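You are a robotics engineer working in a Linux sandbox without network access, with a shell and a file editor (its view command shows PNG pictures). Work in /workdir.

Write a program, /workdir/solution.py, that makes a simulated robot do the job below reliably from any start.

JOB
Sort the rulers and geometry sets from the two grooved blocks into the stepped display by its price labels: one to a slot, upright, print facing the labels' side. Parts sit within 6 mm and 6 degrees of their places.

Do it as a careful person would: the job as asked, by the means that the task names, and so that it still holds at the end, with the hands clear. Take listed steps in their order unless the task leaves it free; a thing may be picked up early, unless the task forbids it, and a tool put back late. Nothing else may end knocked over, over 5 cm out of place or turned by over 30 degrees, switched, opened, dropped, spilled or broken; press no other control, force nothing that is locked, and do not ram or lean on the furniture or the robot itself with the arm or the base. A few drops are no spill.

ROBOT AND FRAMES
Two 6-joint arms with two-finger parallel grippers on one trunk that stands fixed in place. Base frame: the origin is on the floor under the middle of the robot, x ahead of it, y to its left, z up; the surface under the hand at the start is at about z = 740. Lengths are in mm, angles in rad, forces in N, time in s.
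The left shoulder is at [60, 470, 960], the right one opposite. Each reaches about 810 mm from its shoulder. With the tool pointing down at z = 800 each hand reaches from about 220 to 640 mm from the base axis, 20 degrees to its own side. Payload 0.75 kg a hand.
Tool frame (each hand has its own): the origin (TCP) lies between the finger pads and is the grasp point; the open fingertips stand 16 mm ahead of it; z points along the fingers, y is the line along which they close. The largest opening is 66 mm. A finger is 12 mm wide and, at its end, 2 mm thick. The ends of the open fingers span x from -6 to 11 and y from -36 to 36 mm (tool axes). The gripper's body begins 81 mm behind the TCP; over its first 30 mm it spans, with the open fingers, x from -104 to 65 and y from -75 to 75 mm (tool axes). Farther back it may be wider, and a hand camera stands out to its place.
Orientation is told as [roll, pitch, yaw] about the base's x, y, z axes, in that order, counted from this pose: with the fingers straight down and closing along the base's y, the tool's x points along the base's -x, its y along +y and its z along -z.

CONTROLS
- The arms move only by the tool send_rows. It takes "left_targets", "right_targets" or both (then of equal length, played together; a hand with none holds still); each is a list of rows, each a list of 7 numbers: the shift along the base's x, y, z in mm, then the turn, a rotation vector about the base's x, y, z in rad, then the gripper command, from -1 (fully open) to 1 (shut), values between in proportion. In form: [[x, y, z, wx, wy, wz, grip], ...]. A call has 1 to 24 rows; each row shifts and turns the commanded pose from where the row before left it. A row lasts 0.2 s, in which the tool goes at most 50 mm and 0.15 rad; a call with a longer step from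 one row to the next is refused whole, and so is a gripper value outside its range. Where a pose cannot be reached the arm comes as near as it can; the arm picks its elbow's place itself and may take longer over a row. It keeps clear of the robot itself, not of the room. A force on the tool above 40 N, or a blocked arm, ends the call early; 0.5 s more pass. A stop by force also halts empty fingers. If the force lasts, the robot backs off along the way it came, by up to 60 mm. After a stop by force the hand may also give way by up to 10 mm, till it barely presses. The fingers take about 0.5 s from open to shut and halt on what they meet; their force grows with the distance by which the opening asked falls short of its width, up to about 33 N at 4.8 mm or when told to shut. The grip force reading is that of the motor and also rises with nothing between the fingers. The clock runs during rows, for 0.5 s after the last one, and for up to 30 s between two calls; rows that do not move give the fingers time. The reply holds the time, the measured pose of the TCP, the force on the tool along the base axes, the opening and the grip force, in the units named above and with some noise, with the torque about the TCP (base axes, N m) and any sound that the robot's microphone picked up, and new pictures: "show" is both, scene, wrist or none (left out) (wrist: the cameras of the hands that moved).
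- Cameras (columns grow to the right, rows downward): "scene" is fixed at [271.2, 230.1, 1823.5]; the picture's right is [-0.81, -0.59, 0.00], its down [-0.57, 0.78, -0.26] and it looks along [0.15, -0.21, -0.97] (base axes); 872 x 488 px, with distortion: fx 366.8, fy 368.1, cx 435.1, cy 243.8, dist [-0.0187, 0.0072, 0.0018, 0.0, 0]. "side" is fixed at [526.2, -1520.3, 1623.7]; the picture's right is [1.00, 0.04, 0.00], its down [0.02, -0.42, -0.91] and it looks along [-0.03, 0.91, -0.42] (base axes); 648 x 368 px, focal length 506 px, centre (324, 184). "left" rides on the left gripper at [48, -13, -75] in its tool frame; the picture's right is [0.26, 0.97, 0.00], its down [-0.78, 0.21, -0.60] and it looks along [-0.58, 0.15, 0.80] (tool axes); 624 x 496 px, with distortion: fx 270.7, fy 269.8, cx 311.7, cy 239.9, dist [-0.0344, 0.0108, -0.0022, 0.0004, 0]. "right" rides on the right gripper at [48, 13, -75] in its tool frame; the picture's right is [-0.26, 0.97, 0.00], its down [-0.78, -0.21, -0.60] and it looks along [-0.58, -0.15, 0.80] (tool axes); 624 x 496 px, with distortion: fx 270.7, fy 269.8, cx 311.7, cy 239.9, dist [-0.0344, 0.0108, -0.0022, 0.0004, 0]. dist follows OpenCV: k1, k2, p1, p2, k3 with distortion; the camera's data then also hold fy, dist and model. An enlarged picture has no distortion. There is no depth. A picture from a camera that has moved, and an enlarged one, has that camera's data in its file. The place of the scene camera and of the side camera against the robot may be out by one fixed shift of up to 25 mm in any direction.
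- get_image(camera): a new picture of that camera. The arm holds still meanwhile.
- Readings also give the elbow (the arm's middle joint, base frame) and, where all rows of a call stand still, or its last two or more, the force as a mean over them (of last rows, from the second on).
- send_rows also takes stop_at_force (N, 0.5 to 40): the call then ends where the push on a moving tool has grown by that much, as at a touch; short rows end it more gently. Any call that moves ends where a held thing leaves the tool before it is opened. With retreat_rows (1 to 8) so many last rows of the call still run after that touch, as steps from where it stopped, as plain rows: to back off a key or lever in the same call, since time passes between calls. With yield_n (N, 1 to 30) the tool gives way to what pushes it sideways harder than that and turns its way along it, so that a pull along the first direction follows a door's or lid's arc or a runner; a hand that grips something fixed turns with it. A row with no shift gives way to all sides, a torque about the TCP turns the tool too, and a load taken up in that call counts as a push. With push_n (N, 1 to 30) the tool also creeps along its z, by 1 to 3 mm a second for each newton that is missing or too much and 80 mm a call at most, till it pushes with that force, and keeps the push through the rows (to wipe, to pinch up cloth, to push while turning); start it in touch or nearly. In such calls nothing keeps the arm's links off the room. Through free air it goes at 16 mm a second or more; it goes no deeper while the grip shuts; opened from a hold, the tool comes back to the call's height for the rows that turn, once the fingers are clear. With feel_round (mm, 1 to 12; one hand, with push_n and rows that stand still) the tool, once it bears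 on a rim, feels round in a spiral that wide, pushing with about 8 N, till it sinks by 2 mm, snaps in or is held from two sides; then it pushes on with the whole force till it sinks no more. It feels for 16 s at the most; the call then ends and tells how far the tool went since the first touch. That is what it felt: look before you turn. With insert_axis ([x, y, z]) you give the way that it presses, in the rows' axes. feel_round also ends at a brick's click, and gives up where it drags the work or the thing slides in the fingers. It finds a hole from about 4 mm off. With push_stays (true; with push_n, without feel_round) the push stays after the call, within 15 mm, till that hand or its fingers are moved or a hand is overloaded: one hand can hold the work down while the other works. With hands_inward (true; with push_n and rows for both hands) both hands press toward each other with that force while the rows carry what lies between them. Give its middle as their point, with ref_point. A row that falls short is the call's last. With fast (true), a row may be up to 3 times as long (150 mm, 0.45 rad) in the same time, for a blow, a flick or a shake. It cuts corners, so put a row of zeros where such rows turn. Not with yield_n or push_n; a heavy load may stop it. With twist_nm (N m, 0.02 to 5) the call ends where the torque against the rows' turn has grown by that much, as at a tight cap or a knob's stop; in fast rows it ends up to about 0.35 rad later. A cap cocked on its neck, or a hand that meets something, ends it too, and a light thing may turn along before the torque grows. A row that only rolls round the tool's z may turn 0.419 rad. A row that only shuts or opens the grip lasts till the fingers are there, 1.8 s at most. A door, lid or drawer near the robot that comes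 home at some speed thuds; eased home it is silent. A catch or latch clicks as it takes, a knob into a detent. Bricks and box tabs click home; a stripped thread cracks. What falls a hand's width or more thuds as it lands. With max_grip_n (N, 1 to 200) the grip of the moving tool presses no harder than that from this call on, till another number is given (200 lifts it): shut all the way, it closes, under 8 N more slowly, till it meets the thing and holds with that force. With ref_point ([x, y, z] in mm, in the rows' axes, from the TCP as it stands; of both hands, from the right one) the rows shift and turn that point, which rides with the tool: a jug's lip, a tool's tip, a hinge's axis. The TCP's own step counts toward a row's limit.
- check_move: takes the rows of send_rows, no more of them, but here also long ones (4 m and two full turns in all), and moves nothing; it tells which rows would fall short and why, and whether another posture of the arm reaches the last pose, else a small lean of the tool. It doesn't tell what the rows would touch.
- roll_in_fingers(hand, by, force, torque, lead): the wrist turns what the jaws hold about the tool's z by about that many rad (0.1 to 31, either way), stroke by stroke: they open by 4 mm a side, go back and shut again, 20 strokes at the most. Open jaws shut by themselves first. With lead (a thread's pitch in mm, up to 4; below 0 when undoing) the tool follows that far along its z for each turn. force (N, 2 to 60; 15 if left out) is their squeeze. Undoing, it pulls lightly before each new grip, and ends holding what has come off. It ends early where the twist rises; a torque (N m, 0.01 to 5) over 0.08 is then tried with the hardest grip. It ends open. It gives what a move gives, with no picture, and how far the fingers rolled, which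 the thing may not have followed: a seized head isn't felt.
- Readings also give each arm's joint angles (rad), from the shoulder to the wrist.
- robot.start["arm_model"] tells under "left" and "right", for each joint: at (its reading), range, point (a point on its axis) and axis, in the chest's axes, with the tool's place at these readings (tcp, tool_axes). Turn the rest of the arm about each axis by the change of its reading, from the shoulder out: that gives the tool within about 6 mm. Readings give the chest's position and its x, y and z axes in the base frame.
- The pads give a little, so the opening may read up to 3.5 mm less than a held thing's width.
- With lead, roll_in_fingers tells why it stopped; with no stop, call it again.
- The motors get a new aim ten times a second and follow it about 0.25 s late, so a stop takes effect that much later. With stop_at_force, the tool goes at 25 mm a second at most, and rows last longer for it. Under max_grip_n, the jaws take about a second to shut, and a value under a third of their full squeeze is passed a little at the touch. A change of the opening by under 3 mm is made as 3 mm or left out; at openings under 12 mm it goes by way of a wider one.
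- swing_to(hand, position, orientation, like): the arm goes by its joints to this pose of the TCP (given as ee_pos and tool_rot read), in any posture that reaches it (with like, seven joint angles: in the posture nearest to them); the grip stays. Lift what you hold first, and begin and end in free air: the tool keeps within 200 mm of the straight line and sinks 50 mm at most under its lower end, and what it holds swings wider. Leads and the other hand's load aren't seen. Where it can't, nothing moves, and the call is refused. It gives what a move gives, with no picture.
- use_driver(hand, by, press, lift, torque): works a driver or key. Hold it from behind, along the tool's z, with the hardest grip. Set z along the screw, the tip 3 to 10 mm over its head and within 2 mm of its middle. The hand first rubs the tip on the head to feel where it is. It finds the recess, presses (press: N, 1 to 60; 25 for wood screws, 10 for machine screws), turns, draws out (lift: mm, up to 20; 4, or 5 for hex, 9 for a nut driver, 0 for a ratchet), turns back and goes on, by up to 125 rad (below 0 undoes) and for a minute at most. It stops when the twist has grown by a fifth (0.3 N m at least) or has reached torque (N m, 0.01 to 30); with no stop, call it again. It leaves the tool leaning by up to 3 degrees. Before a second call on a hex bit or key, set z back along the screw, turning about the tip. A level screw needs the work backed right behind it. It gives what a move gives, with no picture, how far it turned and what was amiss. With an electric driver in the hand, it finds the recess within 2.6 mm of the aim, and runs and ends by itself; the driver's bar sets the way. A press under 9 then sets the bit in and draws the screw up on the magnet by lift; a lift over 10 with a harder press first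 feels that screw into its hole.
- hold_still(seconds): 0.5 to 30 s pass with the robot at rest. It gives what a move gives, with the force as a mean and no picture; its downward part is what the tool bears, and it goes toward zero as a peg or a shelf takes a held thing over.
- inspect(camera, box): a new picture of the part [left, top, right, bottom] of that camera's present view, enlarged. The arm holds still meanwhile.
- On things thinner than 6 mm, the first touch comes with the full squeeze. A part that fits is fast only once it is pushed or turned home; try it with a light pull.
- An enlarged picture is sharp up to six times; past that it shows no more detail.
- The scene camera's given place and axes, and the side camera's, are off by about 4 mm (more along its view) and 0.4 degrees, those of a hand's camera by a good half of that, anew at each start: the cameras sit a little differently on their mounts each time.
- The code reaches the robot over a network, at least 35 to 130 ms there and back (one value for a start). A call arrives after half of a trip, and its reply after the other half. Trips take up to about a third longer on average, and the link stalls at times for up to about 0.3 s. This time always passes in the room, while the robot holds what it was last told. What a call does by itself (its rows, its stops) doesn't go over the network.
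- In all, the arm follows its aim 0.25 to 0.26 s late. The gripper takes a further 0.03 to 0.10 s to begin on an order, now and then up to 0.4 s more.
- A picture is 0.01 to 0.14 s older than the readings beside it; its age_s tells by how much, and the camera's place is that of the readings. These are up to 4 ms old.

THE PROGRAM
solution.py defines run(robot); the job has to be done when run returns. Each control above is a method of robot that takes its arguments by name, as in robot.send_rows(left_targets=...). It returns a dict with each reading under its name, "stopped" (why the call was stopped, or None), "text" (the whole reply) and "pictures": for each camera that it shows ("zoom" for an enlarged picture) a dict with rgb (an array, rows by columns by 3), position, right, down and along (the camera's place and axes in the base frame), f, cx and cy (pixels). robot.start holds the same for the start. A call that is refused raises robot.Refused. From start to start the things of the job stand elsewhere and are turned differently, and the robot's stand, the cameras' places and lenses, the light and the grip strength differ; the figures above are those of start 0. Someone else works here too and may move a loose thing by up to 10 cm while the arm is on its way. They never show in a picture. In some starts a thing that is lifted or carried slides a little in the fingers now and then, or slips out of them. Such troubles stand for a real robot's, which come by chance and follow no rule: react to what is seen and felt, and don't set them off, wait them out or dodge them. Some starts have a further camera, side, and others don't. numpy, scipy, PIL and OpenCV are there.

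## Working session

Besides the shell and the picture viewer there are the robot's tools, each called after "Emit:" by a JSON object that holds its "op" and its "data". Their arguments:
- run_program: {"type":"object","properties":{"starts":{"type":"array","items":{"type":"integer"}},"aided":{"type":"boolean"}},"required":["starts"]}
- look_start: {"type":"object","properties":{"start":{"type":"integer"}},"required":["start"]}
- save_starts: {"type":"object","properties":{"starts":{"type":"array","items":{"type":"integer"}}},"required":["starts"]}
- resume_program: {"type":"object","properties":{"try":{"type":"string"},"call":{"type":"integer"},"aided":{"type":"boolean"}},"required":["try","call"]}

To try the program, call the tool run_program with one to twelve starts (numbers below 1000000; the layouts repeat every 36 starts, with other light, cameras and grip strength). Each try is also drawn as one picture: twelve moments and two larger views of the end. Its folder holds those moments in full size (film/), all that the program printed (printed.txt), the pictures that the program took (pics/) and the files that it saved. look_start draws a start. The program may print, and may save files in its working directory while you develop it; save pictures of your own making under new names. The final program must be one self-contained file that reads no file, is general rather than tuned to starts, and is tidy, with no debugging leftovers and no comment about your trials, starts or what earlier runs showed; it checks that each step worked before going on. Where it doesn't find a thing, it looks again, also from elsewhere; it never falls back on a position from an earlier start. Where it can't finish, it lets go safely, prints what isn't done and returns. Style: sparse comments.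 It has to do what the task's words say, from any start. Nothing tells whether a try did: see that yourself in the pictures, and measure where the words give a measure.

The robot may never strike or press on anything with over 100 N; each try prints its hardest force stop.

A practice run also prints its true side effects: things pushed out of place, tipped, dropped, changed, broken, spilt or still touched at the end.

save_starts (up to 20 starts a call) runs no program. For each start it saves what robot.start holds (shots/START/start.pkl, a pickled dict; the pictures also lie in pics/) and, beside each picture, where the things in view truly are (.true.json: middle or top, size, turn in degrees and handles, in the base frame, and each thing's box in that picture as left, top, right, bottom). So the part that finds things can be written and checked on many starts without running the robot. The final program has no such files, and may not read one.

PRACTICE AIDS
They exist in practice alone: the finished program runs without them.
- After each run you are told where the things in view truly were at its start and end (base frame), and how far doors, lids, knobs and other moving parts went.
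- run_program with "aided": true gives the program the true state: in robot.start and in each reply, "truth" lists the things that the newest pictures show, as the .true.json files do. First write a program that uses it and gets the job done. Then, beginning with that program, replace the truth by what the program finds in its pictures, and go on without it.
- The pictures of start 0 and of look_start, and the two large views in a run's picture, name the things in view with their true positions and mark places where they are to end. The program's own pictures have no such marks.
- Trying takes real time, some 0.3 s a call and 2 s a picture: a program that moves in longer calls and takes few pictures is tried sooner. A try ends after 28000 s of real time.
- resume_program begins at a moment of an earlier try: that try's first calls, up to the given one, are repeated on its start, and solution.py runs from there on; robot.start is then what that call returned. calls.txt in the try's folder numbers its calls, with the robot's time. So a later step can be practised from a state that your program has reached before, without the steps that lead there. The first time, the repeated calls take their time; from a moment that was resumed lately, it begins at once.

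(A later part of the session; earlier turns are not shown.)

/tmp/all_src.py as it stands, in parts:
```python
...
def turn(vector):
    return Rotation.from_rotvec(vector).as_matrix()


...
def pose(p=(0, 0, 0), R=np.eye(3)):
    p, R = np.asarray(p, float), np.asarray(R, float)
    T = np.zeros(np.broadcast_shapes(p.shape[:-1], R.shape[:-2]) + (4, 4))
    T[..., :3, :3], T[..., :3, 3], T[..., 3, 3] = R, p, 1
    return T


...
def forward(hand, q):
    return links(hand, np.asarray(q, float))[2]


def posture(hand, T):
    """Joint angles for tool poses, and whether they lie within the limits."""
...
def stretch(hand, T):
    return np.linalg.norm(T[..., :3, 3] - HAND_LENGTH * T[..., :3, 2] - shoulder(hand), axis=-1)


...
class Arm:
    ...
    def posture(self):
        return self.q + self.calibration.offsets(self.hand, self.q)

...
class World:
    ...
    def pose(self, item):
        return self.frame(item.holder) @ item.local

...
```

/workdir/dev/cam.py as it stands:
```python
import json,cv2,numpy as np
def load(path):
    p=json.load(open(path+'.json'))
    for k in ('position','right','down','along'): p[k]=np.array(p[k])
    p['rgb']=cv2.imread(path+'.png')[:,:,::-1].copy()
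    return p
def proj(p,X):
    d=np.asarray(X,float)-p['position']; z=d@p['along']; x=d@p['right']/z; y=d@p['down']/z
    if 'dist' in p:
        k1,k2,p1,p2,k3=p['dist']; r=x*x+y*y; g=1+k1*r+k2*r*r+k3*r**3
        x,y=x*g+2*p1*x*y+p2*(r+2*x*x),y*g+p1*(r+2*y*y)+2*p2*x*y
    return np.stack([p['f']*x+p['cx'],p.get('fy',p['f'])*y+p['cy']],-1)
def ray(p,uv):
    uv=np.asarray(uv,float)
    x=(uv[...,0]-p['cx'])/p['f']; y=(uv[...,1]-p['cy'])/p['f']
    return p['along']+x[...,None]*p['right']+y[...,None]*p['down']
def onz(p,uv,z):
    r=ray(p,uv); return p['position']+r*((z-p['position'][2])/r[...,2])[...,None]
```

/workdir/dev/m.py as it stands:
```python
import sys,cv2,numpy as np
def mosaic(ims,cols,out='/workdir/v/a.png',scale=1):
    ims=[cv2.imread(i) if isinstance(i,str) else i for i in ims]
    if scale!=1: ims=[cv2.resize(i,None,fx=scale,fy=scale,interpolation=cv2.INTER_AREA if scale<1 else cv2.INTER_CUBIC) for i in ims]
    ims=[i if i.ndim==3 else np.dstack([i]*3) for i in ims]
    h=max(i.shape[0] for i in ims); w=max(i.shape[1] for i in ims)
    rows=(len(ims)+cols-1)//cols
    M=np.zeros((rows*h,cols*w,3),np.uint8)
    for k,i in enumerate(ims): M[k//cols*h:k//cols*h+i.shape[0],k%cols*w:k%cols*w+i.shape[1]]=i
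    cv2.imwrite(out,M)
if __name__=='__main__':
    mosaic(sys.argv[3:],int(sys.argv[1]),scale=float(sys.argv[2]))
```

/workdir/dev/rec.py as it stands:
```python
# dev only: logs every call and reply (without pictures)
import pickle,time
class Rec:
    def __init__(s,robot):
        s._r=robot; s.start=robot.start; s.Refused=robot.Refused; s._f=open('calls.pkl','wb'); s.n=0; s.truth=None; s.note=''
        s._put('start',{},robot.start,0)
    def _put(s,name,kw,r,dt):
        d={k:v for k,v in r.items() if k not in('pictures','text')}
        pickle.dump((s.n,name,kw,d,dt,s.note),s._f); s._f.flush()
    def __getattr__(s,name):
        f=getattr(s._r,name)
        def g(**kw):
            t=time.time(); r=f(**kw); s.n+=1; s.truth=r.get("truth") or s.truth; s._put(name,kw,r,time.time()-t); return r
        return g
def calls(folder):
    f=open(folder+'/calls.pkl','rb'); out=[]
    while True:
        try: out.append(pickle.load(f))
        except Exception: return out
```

```bash
cd /workdir/dev; cat p3_print.py; cat mock.py 2>/dev/null | head -250
```

```text
# ---------------------------------------------------------------- the print on the items

CLEAR, WHITE, INK = (140, 145, 150), (215, 215, 215), (85, 88, 95)
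GREEN, PURPLE = (70, 160, 150), (135, 85, 155)
VIOLET, BRIGHT_VIOLET, BLUE, DARK_BLUE = (138, 135, 180), (135, 128, 215), (175, 188, 220), (115, 135, 200)
RIM = 4


class Sketch:
    """A drawing of an item, in millimetres of its own frame."""
    FINE = 6

    def __init__(self, kind):
        self.width, _, self.height = SIZES[kind]
        self.rgb = np.full(((self.height + 2 * RIM) * self.FINE, (self.width + 2 * RIM) * self.FINE, 3), CLEAR, np.uint8)

    def at(self, points):
        return np.round((np.array(points) * [1, -1] + [self.width / 2 + RIM, self.height + RIM])
                        * self.FINE - 0.5).astype(np.int32)

    def patch(self, colour, *points):
        cv2.fillPoly(self.rgb, [self.at(points)], colour)

    def bar(self, colour, x0, x1, z0, z1):
        self.patch(colour, (x0, z0), (x1, z0), (x1, z1), (x0, z1))

    def disc(self, colour, x, z, radius):
        cv2.circle(self.rgb, tuple(self.at((x, z)).tolist()), int(radius * self.FINE), colour, -1)

    def outline(self, colour, *points):
        cv2.polylines(self.rgb, [self.at(points)], True, colour, 4)

    def text(self, colour, words, x, z, across, tall, turns=0, bold=4):
        ink = cv2.putText(np.zeros((60, 30 * len(words)), np.uint8), words, (5, 40), 0, 1, 255, bold)
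        left, top, w, h = cv2.boundingRect(ink)
        ink = np.rot90(ink[top:top + h, left:left + w], turns)
        (u0, v0), (u1, v1) = self.at([(x - across / 2, z + tall / 2), (x + across / 2, z - tall / 2)])
        self.rgb[v0:v1, u0:u1][cv2.resize(ink, (u1 - u0, v1 - v0)) > 127] = colour

    def scale(self, zero, length, unit):
        for k in range(10 * length + 1):
            reach = 8 if k % 10 == 0 else 6 if k % 5 == 0 else 4
            self.bar(INK, 15 - reach, 15, zero - k * unit - 0.1, zero - k * unit + 0.1)
        for k in range(length + 1):
            self.text(INK, str(k), 3.6, zero - 10 * k * unit, *((5, 3.6) if k < 10 else (4, 5.6)), turns=-1)


def sketch_ruler(kind, length, band):
    s = Sketch(kind)
    edge, top = s.width / 2 - 1.5, s.height - 1.2
    s.scale(10 * length + 5.8, length, 0.995)
    s.bar(WHITE, -edge, edge, top - 23.5, top)
    s.disc(CLEAR, 0, top - 9, 2.8)
    for x in np.linspace(-edge, edge, 7)[:-1]:
        s.patch(GREEN, (x, top - 23.5), (x + edge / 3, top - 23.5), (x + edge / 6, top - 16.5))
    s.bar(WHITE, -16.4, 16.4, band, band + 50)
    s.bar(PURPLE, -16.4, 16.4, band, band + 10)
    s.disc(GREEN, 0, band + 34.7, 12)
    s.text(WHITE, str(length), 0, band + 37, 13.5, 9)
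    s.text(WHITE, 'cm', 0, band + 28.7, 7.5, 3.2)
    s.text(INK, 'clear ruler', 0, band + 17, 25.5, 3.8, bold=2)
    s.text(WHITE, 'Padvarn', 0, band + 5, 21, 3.6, bold=2)
    s.text(INK, f'{length} cm  PS', -7, 2.8 * length + 8.8, 0.22 * length, 1.5 * length, turns=-1)
    for z in np.arange(0.5 * length + 5.5, 1.9 * length + 5.5, 0.9):
        s.bar(INK, -11, -2.5, z, z + 0.25)
    return s


def sketch_violet():
    s = Sketch('violet ruler')
    s.bar(BRIGHT_VIOLET, -16, 16, 1, 157)
    s.bar(VIOLET, -14.5, 14.5, 2, 156)
    s.scale(152.5, 15, 0.985)
    for k, colour in enumerate([(175, 90, 140), (100, 105, 200), (185, 180, 220)] * 3):
        s.disc(colour, -9.3, 143.3 - 16.35 * k, 2.2)
    return s


def sketch_set(front):
    s = Sketch('geometry set')
    s.bar(WHITE, -45, 45, 2, 210)
    if not front:
        s.bar(GREEN, -45, -37.5, 2, 210)
        s.bar(CLEAR, -24, 22, 157, 177)
        for z in np.arange(123, 45, -7.3):
            s.bar((185, 185, 185), -33, 34, z - 1.2, z + 1.2)
        return s
    s.bar(GREEN, 29.5, 45, 2, 210)
    s.text(WHITE, 'GEOMETRY SET', 37, 107, 10, 114, turns=-1)
    s.patch(PURPLE, (-45, 5), (-45, 33), (-14, 5))
    s.text(WHITE, '4', -37, 14, 9, 12)
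    s.text(PURPLE, 'Kavrenik', -7, 197, 51, 9, bold=2)
    s.bar(CLEAR, -40, -33, 33, 55)
    arc = np.c_[np.cos(np.linspace(-1.57, 1.57, 15)), np.sin(np.linspace(-1.57, 1.57, 15))]
    tools = [[(-34, 168), (29, 167), (-36, 60)], [(29, 152), (28, 53), (-21, 102)], (-15, 71) + 47.5 * arc]
    holes = [[(-23, 147), (4, 147), (-23, 101)], [(19, 122), (19, 82), (-1, 102)], (0, 72) + 23.5 * arc]
    for colour, shapes in ((BLUE, tools), (WHITE, holes)):
        for shape in shapes:
            s.patch(colour, *shape)
    for shape in tools + holes:
        s.outline(DARK_BLUE, *shape)
    return s


# Each kind as it looks from the front and from behind; the rulers' print shows through.
SKETCHES = {'long ruler': [sketch_ruler('long ruler', 20, 107.6)] * 2,
            'short ruler': [sketch_ruler('short ruler', 15, 86.0)] * 2,
            'violet ruler': [sketch_violet()] * 2, 'geometry set': [sketch_set(True), sketch_set(False)]}
FACE = pose(R=about(0, np.pi / 2))


def traits(rgb, fine):
    """Fine and coarse shading and two hues of a flat picture with `fine` pixels to the millimetre, each evened out."""
    red, green, blue = np.moveaxis(np.log(rgb.astype(np.float32) + 12), -1, 0)
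    grey = (red + green + blue) / 3
    out = []
    for layer, sharp, wide, faint in ((grey, 0.45, 1.5, 0.015), (grey, 1.2, 4, 0.03),
                                      (green - (red + blue) / 2, 0.9, 4, 0.02), (blue - (red + green) / 2, 0.9, 4, 0.025)):
        band = blur(layer, sharp * fine) - blur(layer, wide * fine)
        out.append(band / np.sqrt(blur(band ** 2, 1.5 * wide * fine) + faint ** 2))
    return np.dstack(out)


@functools.lru_cache
def pattern(kind, behind, fine):
    rgb = SKETCHES[kind][int(behind)].rgb
    return traits(cv2.resize(rgb, None, fx=fine / Sketch.FINE, fy=fine / Sketch.FINE, interpolation=cv2.INTER_AREA), fine)


def flat_traits(view, T, left, right, low, high, fine):
    """The traits of a part of the plane of an item at T, top row first."""
    xs, zs = np.arange(left + 0.5 / fine, right, 1 / fine), np.arange(high - 0.5 / fine, low, -1 / fine)
    sharp = view.scale(apply(T, [0, 0, (low + high) / 2])) / fine
    rgb, seen = view.flat(blur(view.rgb, 0.4 * sharp) if sharp > 1.3 else view.rgb, T @ FACE, xs, zs)
    return traits(rgb, fine) * seen[..., None]


def turned_over(T):
    return T @ pose(R=about(2, np.pi))


def fit_print(view, kind, T, pivot, boxes=(), reach=16, swing=0.28, fine=2):
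    """Seeks an item in its own plane, shifted and turned about a point of it; gives its pose and how well it fits."""
    width, _, height = SIZES[kind]
    model = pattern(kind, (view.eye - T[:3, 3]) @ T[:3, 1] > 0, fine)
    half, side = width // 2 + RIM + reach, int(swing * height) + 2
    bounds = -half - side, half + side, -RIM - reach - side, height + RIM + reach + side
    x, z = np.meshgrid(np.arange(bounds[0] + 2, bounds[1], 4), np.arange(bounds[3] - 2, bounds[2], -4))
    seen = view.sees(apply(T, np.c_[x.ravel(), np.zeros(x.size), z.ravel()]), boxes).reshape(x.shape)
    image = flat_traits(view, T, *bounds, fine)
    seen = cv2.resize(seen.astype(np.float32), image.shape[1::-1])[..., None]
    rim = (side + reach) * fine
    energy = ((0.85 * seen[rim:-rim, rim:-rim] + 0.15) * model ** 2).sum()
    image *= seen
    centre = (np.array([half + side + pivot[0], bounds[3] - pivot[2]]) * fine - 0.5).tolist()
    size = 2 * half * fine, (height + 2 * (RIM + reach)) * fine

    def scores(angle):
        M = cv2.getRotationMatrix2D(centre, np.degrees(angle), 1) - [[0, 0, side * fine], [0, 0, side * fine]]
        liking = 1 - 0.04 * min(1, (angle / 0.02) ** 2)
        return cv2.matchTemplate(cv2.warpAffine(image, M, size), model, cv2.TM_CCORR) * liking / energy

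    angles = np.arange(-swing, swing + 1e-6, 0.014)
    best = angles[np.argmax([scores(a).max() for a in angles])]
    angles = best + np.linspace(-0.01, 0.01, 9)
    maps = np.array([scores(a) for a in angles])
    k, v, u = np.unravel_index(maps.argmax(), maps.shape)
    move = pose(pivot, about(1, angles[k])) @ pose(np.array([u / fine - reach, 0, reach - v / fine]) - pivot)
    return T @ move, float(maps.max())


def most_lean(kind):
    return (2 * GROOVE_HALF[1] - (4.5 if kind == 'geometry set' else 3.0)) / GROOVE_DEPTH


def in_groove(kind, groove, lean, x=0.0):
    """The pose, in a block's frame, of an item that leans to one side of a groove (1 or -1) or stands straight (0)."""
    angle = lean * most_lean(kind)
    return pose([x, GROOVE_Y[groove] - angle * GROOVE_DEPTH / 2, BLOCK_TOP - GROOVE_DEPTH], about(0, -angle))


def groove_scores(view, block, kind, groove, lean, fine=1.5):
    """How well an item fits along a groove, facing one way and the other (2 x places), and the places."""
    width, _, height = SIZES[kind]
    T, low = block @ in_groove(kind, groove, lean), GROOVE_DEPTH + 2
    half = int(GROOVE_HALF[0]) + 1 + RIM
    image = flat_traits(view, T, -half, half, low, height + RIM, fine)
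    behind = (view.eye - T[:3, 3]) @ T[:3, 1] > 0
    models = pattern(kind, behind, fine)[:len(image)], pattern(kind, not behind, fine)[:len(image), ::-1]
    scores = np.array([cv2.matchTemplate(image[:len(m)], np.ascontiguousarray(m), cv2.TM_CCORR)[0] / (m ** 2).sum() for m in models])
    return scores, np.arange(scores.shape[1]) / fine - half + width / 2 + RIM




class Survey:
    """Adds up what pictures show of the items in a block."""

    def __init__(self):
        self.sums, self.places, self.sights = {}, {}, []

    def add(self, view, block):
        self.sights.append(unit(view.eye - apply(block, 135 * UP)))
        for key in itertools.product(SIZES, range(len(GROOVE_Y)), (-1, 0, 1)):
            scores, self.places[key[0]] = groove_scores(view, block, *key)
            self.sums[key] = self.sums.get(key, 0) + scores * (1 if key[2] else 0.8)

    def findings(self):
        """Score, kind and pose in the block of what may stand in it, the best first."""
        scores, found = {key: total / len(self.sights) for key, total in self.sums.items()}, []
        while True:
            kind, groove, lean = key = max(scores, key=lambda key: scores[key].max())
            face, k = np.unravel_index(scores[key].argmax(), scores[key].shape)
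            if scores[key][face, k] < 0.03:
                return found
            T = in_groove(kind, groove, lean, self.places[kind][k])
            found.append((scores[key][face, k], kind, turned_over(T) if face else T))
            for (other, g, _), score in scores.items():
                if g == groove:
                    score[:, np.abs(self.places[other] - T[0, 3]) < (SIZES[kind][0] + SIZES[other][0]) / 2 - 3] = 0
# kinematic stand-in with joint offsets and dead bands; vision is replaced by the truth plus noise
import lib
from lib import *
class Mock:
    class Refused(Exception): pass
    def __init__(s,n):
        s.n=n; s.start=pickle.load(open(f'/workdir/shots/{n}/start.pkl','rb')); s.t=0; s.rng=np.random.default_rng(n); s.pics=0; s.calls=0
        s.q={h:np.delete(s.start[h+'_joint angles'],2) for h in HANDS}; s.cmd={h:forward(h,s.q[h]) for h in HANDS}
        s.off={h:s.rng.normal(size=6)*[.015,.004,.004,.035,.02,.035] for h in HANDS}; s.open={h:66. for h in HANDS}
        s.things=dict(zip(THINGS,[true_display(n)]+true_blocks(n))); s.cam_err=pose(s.rng.normal(size=3)*8,turn(s.rng.normal(size=3)*.005))
    def reply(s):
        r=dict(s.start,time_s=s.t,pictures={},stopped=None)
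        for h in HANDS:
            T=forward(h,s.q[h]); r[h+'_ee_pos']=list(T[:3,3]); r[h+'_tool_rot']=list(Rotation.from_matrix(T[:3,:3]@TOOL_DOWN).as_euler('xyz'))
            r[h+'_joint angles']=list(np.insert(s.q[h],2,0)); r[h+'_opening']=s.open[h]
            tau=.8-120*(posture(h,s.cmd[h])[0]-s.q[h])[1]+s.rng.normal()*.3
            d=np.cross(about(2,-SIDE[h]*s.q[h][0])[:,1],(links(h,s.q[h])[1]-shoulder(h))/1000); r[h+'_force']=list(tau*d/(d@d))
        return r
    def send_rows(s,**kw):
        s.calls+=1
        for h in HANDS:
            assert len(kw.get(h+'_targets',[]))<=24
            for r in kw.get(h+'_targets',[]):
                assert np.linalg.norm(r[:3])<=50 and np.linalg.norm(r[3:6])<=.15 and abs(r[6])<=1
                s.cmd[h]=pose(s.cmd[h][:3,3]+r[:3],turn(r[3:6])@s.cmd[h][:3,:3]); s.t+=.2
                qc=posture(h,s.cmd[h])[0]
                if stretch(h,s.cmd[h])>605.8: s.cmd[h]=forward(h,qc)
                s.q[h]=np.clip(s.q[h],qc-DEAD_BAND*1.05,qc+DEAD_BAND*1.05); s.open[h]=max(16 if sys._getframe(4).f_code.co_name=='shove' else 1.7,33*(1-r[6]))
        s.t+=.65; return s.reply()
    def get_image(s,camera):
        s.pics+=1; s.t+=1.6; p=dict(s.start['pictures'][camera])
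        if camera in HANDS:
            T=forward(camera,s.q[camera])@CAMERA_MOUNT[camera]; p.update(position=T[:3,3],right=T[:3,0],down=T[:3,1],along=T[:3,2])
        return dict(pictures={camera:p})
    def inspect(s,camera,box): return dict(pictures={'zoom':s.get_image(camera)['pictures'][camera]})
    def true_camera(s,view):
        return forward(view.camera,s.q[view.camera]+s.off[view.camera])@CAMERA_MOUNT[view.camera] if view.camera in HANDS else view.given@s.cam_err
def patch(m):
    def locate_camera(view,shape,T,reach=30,boxes=()):
        if len(visible_edges(view,shape,T,boxes)[0])<40: return None
        true=min((X for k,X in m.things.items() if shape in k),key=lambda X:gap(X,T)[0])
        if shape=='block' and gap(true,T)[1]>2: true=true@pose(R=about(2,np.pi))
        view.T=nudged(T@inverse(true)@m.true_camera(view),m.rng.normal(size=6)*[.2,.2,.2,5e-4,5e-4,5e-4]); return np.diag([.1]*3+[3e-4]*3)**2
    lib.locate_camera=locate_camera
    lib.search_display=lambda v,lift=1: shifted(m.things['display'],[5,3,0]); lib.search_blocks=lambda v,lift=1:[m.things[k] for k in THINGS[1:]]
    J=m.job; 
    def fit_print(view,kind,T,pivot,*a):
        it=min(J.world.items,key=lambda i:gap(J.world.pose(i),T)[0]); bad=gap(J.world.pose(it),T)[1]>2
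        return nudged(T,m.rng.normal(size=6)*[.4,0,.4,0,.002,0]),.4-.1*bad
    lib.fit_print=fit_print
    def add(s,view,block): s.sights.append(unit(view.eye-apply(block,135*UP))); s.name=min(THINGS[1:],key=lambda n:gap(J.world.frame(n),block)[0])
    Survey.add=add; Survey.findings=lambda s:[(.3,i.kind,i.local) for i in known_items(s.name)]
    def seek(view,shape,T,reach,riders):
        n=min(THINGS,key=lambda n:gap(m.things[n],T)[0]); m.things[n]=T; return T
    lib.seek_thing=seek
if __name__=='__main__':
    import traceback; 
    for n in sys.argv[1:]:
        os.makedirs(f'/tmp/mk/{n}',exist_ok=True); os.chdir(f'/tmp/mk/{n}'); os.system('rm -f views.pkl')
        m=Mock(int(n)); t=time.time(); job=m.job=Job(begin(m)); patch(m)
        job.work(); job.finish(); os.system('grep -A12 TROUBLE log.txt | grep -v drive | head -30')
        print(n,'placed',sum(i.slot is not None for i in job.world.items),'shoves',8-job.shoves_left,'sim',round(m.t),'calls',m.calls,'pics',m.pics,'cpu',round(time.time()-t),flush=True); os.system('rm -f views.pkl calls.pkl')
```

```bash
cd /workdir/runs/018_start57; grep -v '^[0-9]* drive' log.txt | sed -n 1,110p | cut -c1-200; cat ../../dev/ov.py; cat ../../dev/t38.py
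```

```text
6 surprise 0
6 match scene display True 28.1 (1.0, 347)
7 surprise 1
7 match scene left block True 24.0 (0.7857142857142857, 198)
8 surprise 0
8 match scene right block True 23.1 (0.6736401673640168, 161)
9 calibrate left 309 34.9
11 surprise 4
11 match left display True 33.7 (0.9936102236421726, 311)
11 calibrate left 268 15.7
14 surprise 3
14 match left display True 9.9 (0.9725609756097561, 319)
14 calibrate left 282 4.4
16 surprise 1
16 match left display True 3.1 (0.9972972972972973, 369)
16 calibrate left 300 2.6
18 surprise 1
18 match left display True 2.3 (1.0, 341)
18 calibrate left 290 2.0
20 surprise 1
20 match left display True 1.7 (1.0, 345)
20 calibrate left 312 1.8
22 surprise 0
22 match left display True 1.0 (1.0, 319)
22 calibrate left 276 1.4
24 calibrate right 137 33.4
26 surprise 2
26 match right display True 25.4 (0.9940476190476191, 334)
26 calibrate right 140 15.2
28 surprise 0
28 match right display True 8.8 (1.0, 312)
28 calibrate right 149 6.5
30 surprise 1
30 match right display True 5.4 (1.0, 345)
30 calibrate right 141 3.7
32 surprise 0
32 match right display True 3.7 (1.0, 309)
32 calibrate right 169 3.1
35 surprise 0
35 match right display True 3.1 (0.9971751412429378, 353)
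35 calibrate right 142 1.8
37 surprise 0
37 match right display True 1.4 (0.9974093264248705, 385)
37 calibrate right 151 1.3
40 surprise 0
40 match scene display True 1.8 (1.0, 347)
41 surprise 0
41 match scene left block True 1.9 (0.7936507936507936, 200)
42 surprise 0
42 match scene right block True 2.0 (0.702928870292887, 168)
44 surprise 1
44 match left left block True 2.6 (0.5674603174603174, 143)
46 surprise 0
46 match left left block True 1.4 (0.6042553191489362, 142)
49 surprise 0
49 match left left block True 1.0 (0.5857740585774058, 140)
51 surprise 0
51 match left left block True 1.1 (0.5952380952380952, 150)
53 surprise 1
53 match left left block True 1.4 (0.8075313807531381, 193)
55 surprise 1
55 match left left block True 1.0 (0.6835443037974683, 162)
58 surprise 2
58 match left right block True 2.1 (0.7280334728033473, 174)
62 surprise 1
62 match left right block True 1.2 (0.6736401673640168, 161)
66 surprise 0
66 match right right block True 1.5 (0.652, 163)
69 surprise 1
69 match right right block True 2.1 (0.7567567567567568, 168)
72 match right right block False 1.9 None
72 confirm right block ['scene', 'left']
73 surprise 0
73 match scene right block True 1.2 (0.7153284671532847, 98)
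73 TROUBLE Blocked('the right arm has no free way back') 
77 surprise 0
77 match scene left block True 1.2 (0.7936507936507936, 200)
78 surprise 0
78 match scene right block True 1.1 (0.6956521739130435, 96)
80 surprise 1
80 match left left block True 0.7 (0.5617529880478087, 141)
83 surprise 2
83 match left left block True 0.6 (0.6708860759493671, 106)
85 surprise 1
85 match left left block True 0.6 (0.6503496503496503, 93)
88 surprise 2
88 match left left block True 0.8 (0.8056872037914692, 170)
90 surprise 2
90 match left left block True 0.6 (0.6272727272727273, 138)
92 surprise 0
92 match left left block True 0.5 (0.5245098039215687, 107)
94 surprise 2
94 match left right block True 0.9 (0.7297297297297297, 162)
98 surprise 2
98 match left right block True 0.8 (0.5310344827586206, 77)
100 TROUBLE Blocked('the right arm has no free way back') 
104 surprise 0
104 match scene left block True 1.1 (0.8134920634920635, 205)
105 surprise 0
105 match scene right block True 1.1 (0.6906474820143885, 96)
107 surprise 2
107 match left left block True 0.5 (0.5436507936507936, 137)
109 surprise 1
109 match left left block True 0.5 (0.6462882096069869, 148)
112 surprise 3
112 match left left block True 0.4 (0.4968152866242038, 78)
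114 surprise 1
114 match left left block True 0.4 (0.5656565656565656, 112)
116 surprise 1
116 match left left block True 0.4 (0.5674603174603174, 143)
from lib import *
def overlay(d,which=None,scale=1):
    v=view_of(d); im=np.ascontiguousarray(np.clip(v.rgb[...,::-1]*1.2,0,255).astype(np.uint8))
    for kind,holder,T,slot in d['items']:
        if which is None and holder not in HANDS: continue
        w,_,h=SIZES[kind]; p=v.project(apply(T,[[-w/2,0,0],[w/2,0,0],[w/2,0,h],[-w/2,0,h]]))
        for q in p: cv2.circle(im,tuple(int(x) for x in q),3,(0,0,255),1)
        for a,b in zip(p,np.roll(p,1,0)):
            for f in np.linspace(0,1,14): q=a+(b-a)*f; cv2.circle(im,tuple(int(x) for x in q),1,(0,255,255),-1)
    for s in SLOTS:
        m=slot_mouth(s); l,w=COLUMNS[s[0]][1:]
        for q in v.project(apply(d['things']['display'],m+[[-l,-w,0],[l,-w,0],[l,w,0],[-l,w,0]])): cv2.circle(im,tuple(int(x) for x in q),1,(0,255,0),-1)
    cv2.putText(im,f"{d['n']} {d['camera']} {d['caller']}",(2,14),0,.5,(0,255,255)); return im
def sheet(ims,cols=3,w=624):
    ims=[cv2.resize(i,(w,w*496//624)) for i in ims]; ims+=[0*ims[0]]*(-len(ims)%cols)
    cv2.imwrite('/workdir/v/a.png',np.vstack([np.hstack(ims[k:k+cols]) for k in range(0,len(ims),cols)]))
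if __name__=='__main__':
    ims=[]
    for a in sys.argv[1:]:
        f,ns=a.split(':'); V=views('/workdir/runs/'+f)
        for n in ns.split(','): ims.append(overlay(min(V,key=lambda d:abs(d['n']-int(n)))))
    sheet(ims,min(3,len(ims)))
from lib import *
from rec import calls
f,a,b,h=sys.argv[1],int(sys.argv[2]),int(sys.argv[3]),sys.argv[4]
for n,name,kw,r,dt,note in calls(f)[a:b+1]:
    if name!='send_rows': print(n,name); continue
    rows=np.array(list(kw.values())[0]); print(n,list(kw)[0][0],len(rows),rows[:,:3].sum(0).round(1),(rows[:,3:6].sum(0)*1e3).round(),round(rows[-1,6],2),'|',np.array(r[h+'_ee_pos']),np.array(r[h+'_tool_rot']),r[h+'_opening'],r[h+'_gripper_force'],np.array(r[h+'_force']),'STOP' if r['stopped'] else '')
```

```bash
cd /workdir/runs/018_start56; grep -n -E 'MOVE|CHAIN|TROUBLE|MISSED|PLAN|SHOVE|STOPPED' log.txt | tail -100 | cut -c1-170
```

```text
286:179 MOVE short ruler 0 (1, 3) ['L-30/-18']
306:196 CHAIN ['L-30/-18']
313:200 CHAIN ['L-30/-18']
348:221 MOVE long ruler 9 (0, 3) ['L-30/-18f']
374:244 CHAIN ['L-30/-18f']
382:248 CHAIN ['L-30/-18f']
414:267 MISSED [1.7 2.5 6. ] [0. 0.]
451:289 MOVE long ruler 2 (0, 1) ['L-15/-18']
474:310 CHAIN ['L-15/-18']
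482:316 CHAIN ['L-15/-18']
506:331 MISSED [9.7 3.1 0.8] [0. 0.]
538:351 MOVE long ruler 3 (0, 0) ['R90/-18f']
559:371 CHAIN ['R90/-18f']
571:377 CHAIN ['R90/-18f']
609:399 MOVE short ruler 7 (1, 2) ['L-15/-18f']
627:416 TROUBLE Missed('the short ruler is not between the fingers') 
701:462 PLAN 9 9
702:462 MOVE short ruler 0 (1, 2) ['R-90/-95', 'L-15/-18']
725:483 CHAIN ['R-90/-95', 'L-15/-18']
748:506 CHAIN ['L-15/-18']
773:521 MISSED [-0.6  1.8  1.9] [0. 0.]
802:538 MISSED [0.2 0.7 2.3] [-0.5 -1. ]
845:563 MOVE geometry set 7 (3, 3) ['R60/-18f']
868:584 CHAIN ['R60/-18f']
875:589 CHAIN ['R60/-18f']
896:600 MISSED [ 0.  -4.4  2.7] [0. 0.]
918:613 MISSED [-5.   3.7 -2.8] [0.  0.5]
970:642 MOVE long ruler 2 (0, 2) ['R90/-95f', 'L-75/-18']
994:663 CHAIN ['R90/-95f', 'L-75/-18']
1017:685 CHAIN ['L-75/-18']
1057:710 MOVE violet ruler 3 (2, 1) ['L-0/-18', 'R-90/-95f', 'L-30/-18']
1080:730 CHAIN ['L-0/-18', 'R-90/-95f', 'L-30/-18']
1104:754 CHAIN ['R-90/-95f', 'L-30/-18']
1129:775 CHAIN ['L-30/-18']
1159:791 MISSED [3.7 3.  1. ] [0. 0.]
1186:807 MISSED [ 3.6  1.4 -2.2] [ 0.  -0.5]
1238:837 MOVE geometry set 4 (3, 1) ['R30/-18']
1260:857 CHAIN ['R30/-18']
1267:860 CHAIN ['R30/-18']
1291:875 MISSED [-0.9 -2.2  1.3] [0. 0.]
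1312:887 MISSED [-3.4  3.9 -1.5] [0.  1.5]
1354:911 MOVE short ruler 6 (1, 1) ['R90/-55f', 'L-15/-18f']
1375:930 CHAIN ['R90/-55f', 'L-15/-18f']
1404:957 CHAIN ['L-15/-18f']
1442:982 MOVE geometry set 1 (3, 2) ['L-30/-18', 'R90/-18']
1462:1000 CHAIN ['L-30/-18', 'R90/-18']
1487:1024 CHAIN ['R90/-18']
1535:1051 MOVE short ruler 8 (1, 0) ['L-0/-18f']
1561:1076 CHAIN ['L-0/-18f']
1568:1079 CHAIN ['L-0/-18f']
1616:1107 MOVE violet ruler 5 (2, 2) ['L-30/-18']
1640:1128 CHAIN ['L-30/-18']
1648:1133 CHAIN ['L-30/-18']
1688:1154 MISSED [  5.3  -1.7 -27.3] [0. 0.]
1700:1164 CHAIN ['L-15/-18', 'R-90/-95f', 'L-30/-18']
1702:1166 TROUBLE the left arm has no free way
1703:1166 CHAIN ['L-15/-18', 'R-75/-95f', 'L-30/-18']
1705:1167 TROUBLE the left arm has no free way
1706:1167 CHAIN ['L-15/-18', 'R75/-95', 'L-30/-18']
1707:1167 TROUBLE the left arm has no free way
1708:1167 CHAIN ['L-15/-18', 'R75/-95f', 'L-30/-18']
1709:1167 TROUBLE the left arm has no free way
1710:1167 CHAIN ['L-15/-18', 'R90/-95', 'L-30/-18']
1711:1167 TROUBLE the left arm has no free way
1712:1167 CHAIN ['L-15/-18', 'R90/-95f', 'L-30/-18']
1713:1167 TROUBLE the left arm has no free way
1714:1167 CHAIN ['L-15/-18', 'R-90/-214', 'L-30/-18']
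1715:1167 TROUBLE the left arm has no free way
1716:1167 CHAIN ['L-15/-18', 'R90/-214', 'L-30/-18']
1717:1167 TROUBLE the left arm has no free way
1718:1167 CHAIN ['L-15/-18', 'R90/-214f', 'L-30/-18']
1719:1167 TROUBLE the left arm has no free way
1720:1167 CHAIN ['L-15/-18', 'R135/-214f', 'L-30/-18']
1721:1167 TROUBLE the left arm has no free way
1722:1167 CHAIN ['L-15/-18']
1723:1167 TROUBLE the left arm has no free way
1724:1167 CHAIN ['L-15/-18']
1725:1167 TROUBLE the left arm has no free way
1726:1167 CHAIN ['L-15/-18', 'R-135/-214', 'L-15/-18f']
1727:1167 TROUBLE the left arm has no free way
1728:1167 CHAIN ['L-15/-18', 'R-135/-214f', 'L-15/-18f']
1729:1167 TROUBLE the left arm has no free way
1730:1167 CHAIN ['L-15/-18', 'R180/-214', 'L-15/-18f']
1731:1167 TROUBLE the left arm has no free way
1732:1167 CHAIN ['L-15/-18', 'R180/-214f', 'L-15/-18f']
1733:1167 TROUBLE the left arm has no free way
1734:1167 CHAIN ['L-15/-18', 'R-90/-95', 'L-0/-18']
1735:1167 TROUBLE the left arm has no free way
1736:1167 CHAIN ['L-15/-18', 'R135/-214', 'L-0/-18']
1737:1167 TROUBLE the left arm has no free way
1738:1167 CHAIN ['L-15/-18', 'R-90/-214f', 'L-0/-18']
1739:1167 TROUBLE the left arm has no free way
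1740:1167 CHAIN ['L-15/-18', 'R-90/-55f', 'L75/-18']
1741:1167 TROUBLE the left arm has no free way
1742:1167 CHAIN ['L-15/-18', 'R90/-55', 'L15/-18']
1743:1167 TROUBLE the left arm has no free way
1744:1167 CHAIN ['L-15/-18', 'R90/-55f', 'L-15/-18f']
1745:1167 TROUBLE the left arm has no free way
1872:1265 PLAN 0 0
1992:1357 PLAN 0 0
```

```bash
cd /workdir/runs/018_start57; sed -n '/^63 /,/^77 /p' log.txt | cut -c1-200; python ../../dev/t38.py . 62 76 right 2>&1 | cut -c1-220; cd ../../dev; python ov.py 018_start57:69,72,73
```

```text
62 inspect
63 l 24 [-442.5   92.5   45.8] [  588. -1778. -2031.] -1.0 | [ 119.2 -231.3 1110.5] [-0.01  0.01  0.87] 66.0 0.0 [-0.2  1.6  1.5] 
64 l 1 [-0.3  5.4  1.2] [  6. -27. -31.] -1.0 | [ 119.2 -231.3 1110.5] [-0.01  0.01  0.87] 66.0 0.2 [-0.6  1.3  1.3] 
65 r 15 [125.2 -94.9   2.8] [-612. -847. 1129.] -1.0 | [ 243.8 -325.  1113.8] [-0.76  0.49  1.97] 66.0 0.1 [3.3 7.9 5.2] 
66 inspect
67 r 24 [ -68.3  -31.8 -174.7] [   96.  1639. -2426.] -1.0 | [ 176.2 -359.1  941.1] [1.16 0.76 0.56] 66.0 0.0 [3.6 1.2 3.8] 
68 r 14 [172.5 -76.9 -20.9] [  317.   611. -1425.] -1.0 | [ 348.  -435.5  921.9] [ 1.88  1.29 -0.27] 66.0 0.0 [ 4.1 -1.7  3.5] 
69 inspect
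70 r 24 [-186.    -5.1  -27.5] [-219. -222. 2771.] -1.0 | [ 150.3 -368.6  916.7] [ 0.23  1.35 -0.37] 66.0 0.1 [-2.9 -0.7 -6.9] 
71 r 20 [108.1 215.5 104.2] [-365. -315. 2289.] -1.0 | [ 267.5 -308.7  952.9] [-0.04  1.21  0.71] 66.0 0.2 [-12.2  -9.6   0.5] 
72 get_image
73 inspect
74 l 2 [0. 0. 0.] [0. 0. 0.] 0.33 | [ 268.5 -308.   952.8] [-0.04  1.21  0.71] 66.0 0.1 [-8.6 -7.5  1.3] 
75 r 2 [0. 0. 0.] [0. 0. 0.] 0.33 | [ 268.6 -307.9  952.8] [-0.03  1.21  0.73] 21.4 0.0 [-4.1 -3.3  1.2] 
76 l 2 [  4.4  -2.1 -18.3] [-31. -12.  43.] 0.33 | [ 268.6 -307.9  952.8] [-0.03  1.21  0.73] 21.4 0.1 [-3.4 -3.7  1.7] 
```

```bash
cd /workdir/runs/018_start56; sed -n 1616,1702p log.txt | cut -c1-220; ls | head -30
```

```text
1107 MOVE violet ruler 5 (2, 2) ['L-30/-18']
1109 drive left 15 [-0.4  0.1  4.2] [  1.  -9.  -2.  -2.   5. -13.] 19 22
1110 drive left 2 [-0.4 -1.5 -0.5] [ 4. -0.  2.  1. -2. 12.] 23 24
1111 drive left 1 [-1.  -0.1 -1.8] [0. 4. 2. 2. 3. 4.] 23 16
1112 drive left 1 [0.8 0.  0.6] [ 0.  2. -4. -3.  2. -3.] -19 -23
1112 confirm left block ['left', 'scene']
1113 surprise 3
1113 match left left block True 1.0 (0.9863013698630136, 144)
1114 drive left 2 [ 1.1 -1.3  2.6] [ 3. -2. -7. -1.  3. -4.] -22 -13
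1115 drive left 2 [-0.   0.2  1.8] [ 1. -6.  2. -2. -2. -0.] -19 -18
1116 drive left 2 [0.1 0.4 0.2] [-1. -2.  1. -0. -2.  2.] 19 24
1117 drive left 2 [ 0.8  1.2 -0.3] [-4. -1.  1. -0. -4. -2.] 22 23
1118 drive left 1 [ 0.2  1.7 -1.4] [-5.  1.  3.  1. -4. -2.] 23 16
1119 drive left 1 [-1.4  0.6 -0.7] [ 1.  2.  3. -1.  4.  5.] 3 0
1120 drive left 1 [-1.1  0.2  0. ] [1. 1. 0. 0. 5. 3.] -19 -14
1120 arrived 1.1129022705909764
1121 grip left violet ruler 0.0
1122 drive left 2 [-0.5  0.8  0.1] [-1. -5.  6. -0. -5. -6.] -19 -23
1123 drive left 2 [ 0.3 -0.2  1.4] [ 1.  0. -5. -2.  6.  1.] -8 -7
1124 drive left 2 [ 0.1 -0.  -0.7] [ 0.  2. -0. -1.  0. -1.] -19 -21
1125 drive left 2 [ 0.7 -0.3  0.3] [-0.  5. -7.  1.  6.  1.] -21 -23
1126 drive left 2 [ 1.6 -0.6  2.3] [ 0. -2. -8. -1.  1. -4.] -23 -25
1127 drive left 2 [ 0.6 -0.1  1.8] [ 1. -4. -2. -1. -1. -1.] -23 -21
1128 drive left 2 [ 0.9 -0.   0.9] [ 1.  5. -8. -3.  7. -1.] -20 -23
1128 CHAIN ['L-30/-18']
1130 drive right 35 [ 0.4  4.3 17.7] [-19.  28. -82.  27.  63.  14.] -19 -15
1131 drive left 20 [ 3.7 -2.   0.5] [-19.  15. -22.  26.   7. -23.] 19 19
1132 drive right 12 [  1.    1.4 -13.7] [  3.  12.  20.  -6. -11.  -2.] 19 23
1132 face right 658 -0.91 0.92
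1133 facing 0.44 0.28 0.02
1133 refit violet ruler 0.44 [2.6 2.8] 1.9
1133 truth violet ruler [-6.2  1.3 -1.4] 24.0 67 {'foot_top_z': [956.0, 1143.0]}
1133 CHAIN ['L-30/-18']
1134 drive left 20 [ 0.8  2.8 -6.8] [-10.  48. -70.  13.  70.  25.] 19 26
1136 drive right 41 [-2.2 -3.5 -2.2] [  7.   8.  -6.   8.  35. -45.] 22 21
1136 face right 729 -0.92 0.54
1136 confirm display ['scene']
1137 surprise 0
1137 match scene display True 1.1 (0.9473684210526315, 126)
1138 refit violet ruler 0.43 [-2.9 -2.9] 1.5
1138 truth violet ruler [-1.9 -2.4 -0.9] -87.0 86 {'foot_top_z': [824.0, 1022.0]}
1139 drive left 2 [ 0.4 -0.1 -3.3] [  0.  -1.  12.  -2. -10.  -3.] 3 0
1140 drive left 2 [-1.3 -0.9  0.9] [ 2.  3. -8. -1.  8. -1.] 19 24
1141 drive left 2 [ 1.1 -1.3  4. ] [  1.   4. -19.   0.   4.  -3.] -19 -23
1141 settle [ 2.5  3.1 14.1]
1142 drive left 2 [-0.7  0.7  0.5] [ -0. -11.  18.   0. -10.  -5.] -23 -22
1142 settle [-0.5  0.   7.5]
1142 foot [-0.5  0.   7.5] 0.0
1143 drive left 2 [-0.2  0.1 -2.9] [ 0.  4.  0. -1.  2. -1.] -19 -24
1143 foot [-1.6 -0.7  0.5] 0.0
1144 drive left 2 [0.2 0.1 2.9] [-0. -4. -2. -1. -0.  3.] -24 -19
1144 foot [-1.1  0.3 -0.6] 2.9
1145 drive left 2 [-1.3 -0.9 -0.9] [ 1. -2.  7.  4. -3. -4.] -19 -24
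1145 foot [-0.  -1.3 -5.5] 0.0
1146 refit violet ruler 0.25 [-2.1  0.5] 0.7
1146 truth violet ruler [-1.  -2.3 -1. ] -87.0 90 {'foot_top_z': [815.0, 1014.0]}
1146 foot [-2.1 -1.3 -5. ] 0.0
1147 drive left 2 [-0.8  0.4 -4.8] [  1.  -2.  19.  -1. -11.  -4.] -21 -19
1147 foot [ -2.2  -1.7 -17.9] 0.0
1148 drive left 2 [-1.7  0.5 -2.8] [  2.  -7.  21.  -2. -11. -10.] -19 -26
1148 foot [ -2.3  -1.6 -28.7] 0.0
1149 drive left 2 [-1.4  0.9 -6.1] [  0.  -5.  28.   3. -18. -11.] 19 26
1149 foot [ -2.5  -2.2 -42.9] 0.0
1150 refit violet ruler 0.25 [53.6 23.8] 15.9
1150 truth violet ruler [-32.3  -1.7 -12.7] -87.0 90 {'foot_top_z': [778.0, 976.0]}
1150 foot [ 51.3  -2.4 -19.4] 0.0
1151 drive left 2 [-2.1 -1.7  0.4] [ 1. -4.  7. 11. -3. -6.] 24 19
1151 foot [ 23.5  -4.1 -25.4] 0.0
1152 drive left 2 [-1.3 -1.3  3.8] [  3. -11.   9.   0.  -7.  -1.] 22 22
1152 foot [ 11.6  -1.8 -26.8] 3.7
1153 drive left 2 [-0.3 -2.   4.1] [  1.   7. -26.   6.  12.   2.] 23 39
1153 foot [  8.   -0.9 -27.6] 7.8
1154 MISSED [  5.3  -1.7 -27.3] [0. 0.]
1155 drive left 2 [-0.1  0.2 -0.1] [  2.  35. -71.  -4.  39.  18.] 20 14
1156 drive left 2 [0.4 2.5 6.9] [ -3. -40.  56.  -3. -24. -10.] -19 6
1157 drive left 2 [0.5 2.4 9.3] [ -3. -26.  21.  -3.  -7.  -9.] 6 19
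1158 drive left 2 [ 1.4 -0.  -0.2] [ -2. -14.  30.   1. -21.  -9.] 21 10
1159 drive left 2 [1.2 1.5 3.5] [ -3. -22.  33.  -3. -18.  -8.] -19 -21
1160 drive left 1 [-0.3  2.3  7.3] [ -3. -39.  52.  -1. -21.  -4.] 19 -15
1161 drive left 1 [ 0.7  1.8 -4.1] [ -3. -24.  62.  -3. -26.  -9.] 19 -1
1162 drive left 1 [0.3 0.  3.7] [ -1. -44.  76.  -0. -42. -14.] 19 5
1163 drive left 1 [-1.2  0.1  3.7] [  1. -59. 106.  -3. -52. -14.] 19 26
1164 refit violet ruler 0.3 [  0.6 -13.7] 3.1
1164 truth violet ruler [-2.  -1.7 -1.5] -87.0 90 {'foot_top_z': [822.0, 1023.0]}
1164 CHAIN ['L-15/-18', 'R-90/-95f', 'L-30/-18']
1166 drive right 34 [ 0.9  1.6 16.7] [-20.  22. -74.  23.  65.   8.] -19 -17
1166 TROUBLE the left arm has no free way
calls.pkl
calls.txt
film
film.png
log.txt
pics
printed.txt
solution.py
views.pkl
```

```bash
cd /workdir/runs/018_start57; grep -E '^(6[5-9]|7[0-6]) ' log.txt | cut -c1-200; cd ../../dev; cat > t39.py <<'E'
from lib import *
from rec import calls
f,a,b,h=sys.argv[1],int(sys.argv[2]),int(sys.argv[3]),sys.argv[4]
C=calls(f)
for n,name,kw,r,dt,note in C[a:b+1]:
    print(n,name,np.array(r.get(h+'_joint angles',[])),r.get('time_s'),(r.get('text') or '')[:0])
    if name=='send_rows' and h+'_targets' in kw and len(sys.argv)>5:
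        p=C[n-1][3]
        k=n-1
        while h+'_ee_pos' not in C[k][3]: k-=1
        p=C[k][3]; T=forward(h,np.delete(p[h+'_joint angles'],2))
        for row in kw[h+'_targets']:
            T=pose(T[:3,3]+row[:3],turn(row[3:6])@T[:3,:3]); print('    ',posture(h,T)[0],T[:3,3],stretch(h,T).round())
E
python t39.py ../runs/018_start57 69 72 right v; grep -E '^(70|71)[ :.]' ../runs/018_start57/calls.txt | cut -c1-600
```

```text
65 drive right 15 [-0.8  0.   1.2] [ -7.  -4.  -9.  15.  -2. -10.] -19 -6
66 surprise 0
66 match right right block True 1.5 (0.652, 163)
68 drive right 38 [-1.   0.5 -2.1] [-0. 14. -0. -3.  4.  7.] 19 15
69 surprise 1
69 match right right block True 2.1 (0.7567567567567568, 168)
71 drive right 44 [ -1.6 -81.5 -34.8] [-803.  435. -674. 1241.  679.  721.] -19 17
72 match right right block False 1.9 None
72 confirm right block ['scene', 'left']
73 surprise 0
73 match scene right block True 1.2 (0.7153284671532847, 98)
73 TROUBLE Blocked('the right arm has no free way back') 
76 drive left 2 [2.1 0.1 1.9] [-10.  -0.  -6.   2.   3. -12.] -19 -6
69 inspect [] None 
70 send_rows [-0.04  0.25  0.    2.48  0.56  1.7   0.16] 187.1 
     [-0.61  0.41  2.55  1.48  1.68 -0.11] [ 343.02 -427.12  933.18] 232.0
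     [-0.59  0.4   2.54  1.44  1.68 -0.07] [ 336.28 -418.26  935.42] 234.0
     [-0.56  0.38  2.54  1.38  1.69 -0.02] [ 324.49 -405.82  938.04] 235.0
     [-0.52  0.36  2.54  1.31  1.7   0.05] [ 308.25 -391.98  940.66] 235.0
     [-0.48  0.34  2.54  1.23  1.71  0.12] [ 291.06 -380.36  942.75] 236.0
     [-0.44  0.32  2.54  1.16  1.72  0.18] [ 273.29 -371.06  944.32] 236.0
     [-0.4   0.3   2.54  1.08  1.73  0.25] [ 255.21 -364.12  945.43] 236.0
     [-0.37  0.28  2.54  1.01  1.74  0.32] [ 237.13 -359.53  946.14] 236.0
     [-0.32  0.27  2.53  0.94  1.73  0.32] [ 221.76 -355.92  942.14] 239.0
     [-0.26  0.26  2.52  0.87  1.73  0.28] [ 206.41 -353.63  937.61] 241.0
     [-0.21  0.26  2.51  0.8   1.72  0.25] [ 191.91 -353.56  933.04] 244.0
     [-0.16  0.25  2.5   0.73  1.71  0.22] [ 178.55 -355.54  928.48] 247.0
     [-0.1   0.24  2.49  0.66  1.71  0.19] [ 166.59 -359.34  923.99] 249.0
     [-0.05  0.23  2.48  0.59  1.7   0.16] [ 156.24 -364.72  919.63] 252.0
     [0.01 0.23 2.47 0.52 1.69 0.13] [ 147.69 -371.41  915.44] 254.0
     [0.06 0.22 2.46 0.45 1.68 0.1 ] [ 141.09 -379.12  911.48] 257.0
     [0.11 0.21 2.45 0.38 1.68 0.08] [ 136.54 -387.54  907.81] 260.0
     [0.17 0.21 2.44 0.31 1.67 0.05] [ 134.1  -396.37  904.48] 262.0
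     [0.22 0.2  2.43 0.24 1.66 0.02] [ 133.79 -405.27  901.54] 265.0
     [ 0.27  0.19  2.43  0.17  1.65 -0.01] [ 135.58 -413.95  899.04] 267.0
     [ 0.33  0.19  2.42  0.1   1.64 -0.04] [ 139.42 -422.08  897.03] 269.0
     [ 0.38  0.18  2.41  0.03  1.63 -0.07] [ 145.19 -429.38  895.56] 272.0
     [ 0.43  0.17  2.4  -0.04  1.63 -0.1 ] [ 152.76 -435.57  894.67] 274.0
     [ 0.49  0.16  2.39 -0.11  1.62 -0.13] [ 161.84 -440.4   894.41] 277.0
71 send_rows [ 0.7   0.52  0.    1.65 -0.07  2.19 -0.04] 189.9 
     [0.03 0.27 2.4  0.5  1.74 0.16] [ 160.68 -371.88  917.42] 273.0
     [0.1  0.3  2.32 0.45 1.78 0.16] [ 172.28 -373.35  918.5 ] 295.0
     [0.17 0.32 2.24 0.4  1.83 0.15] [ 184.79 -372.85  920.29] 317.0
     [0.24 0.34 2.15 0.34 1.88 0.14] [ 197.93 -370.24  922.83] 338.0
     [0.31 0.37 2.07 0.29 1.92 0.13] [ 211.39 -365.41  926.15] 359.0
     [0.38 0.39 1.98 0.23 1.97 0.11] [ 224.85 -358.3   930.25] 380.0
     [0.45 0.42 1.9  0.17 2.02 0.09] [ 237.84 -348.96  935.14] 400.0
     [0.53 0.45 1.82 0.11 2.08 0.06] [ 247.06 -339.26  940.23] 417.0
     [0.6  0.48 1.75 0.04 2.13 0.03] [ 255.61 -327.72  945.84] 433.0
     [ 0.67  0.51  1.67 -0.03  2.18 -0.  ] [ 263.23 -314.38  951.96] 448.0
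     [ 0.74  0.54  1.6  -0.1   2.24 -0.04] [ 269.66 -299.34  958.58] 463.0
     [ 0.81  0.58  1.53 -0.18  2.29 -0.09] [ 274.63 -282.7   965.7 ] 476.0
     [ 0.89  0.61  1.46 -0.27  2.33 -0.15] [ 277.91 -264.62  973.31] 489.0
     [ 0.96  0.64  1.39 -0.37  2.38 -0.22] [ 279.26 -245.26  981.4 ] 501.0
     [ 1.03  0.67  1.32 -0.48  2.41 -0.29] [ 278.47 -224.85  989.96] 512.0
     [ 1.1   0.7   1.26 -0.6   2.44 -0.38] [ 275.34 -203.61  998.96] 523.0
     [ 1.17  0.72  1.2  -0.71  2.47 -0.46] [ 270.41 -184.11 1007.38] 531.0
     [ 1.21  0.74  1.16 -0.79  2.48 -0.52] [ 265.64 -170.13 1013.56] 536.0
     [ 1.25  0.75  1.14 -0.85  2.48 -0.57] [ 261.62 -160.25 1018.  ] 540.0
     [ 1.27  0.76  1.12 -0.89  2.48 -0.6 ] [ 258.37 -153.13 1021.26] 542.0
72 get_image [] None 
70 187.1 s send_rows
71 189.9 s send_rows
```

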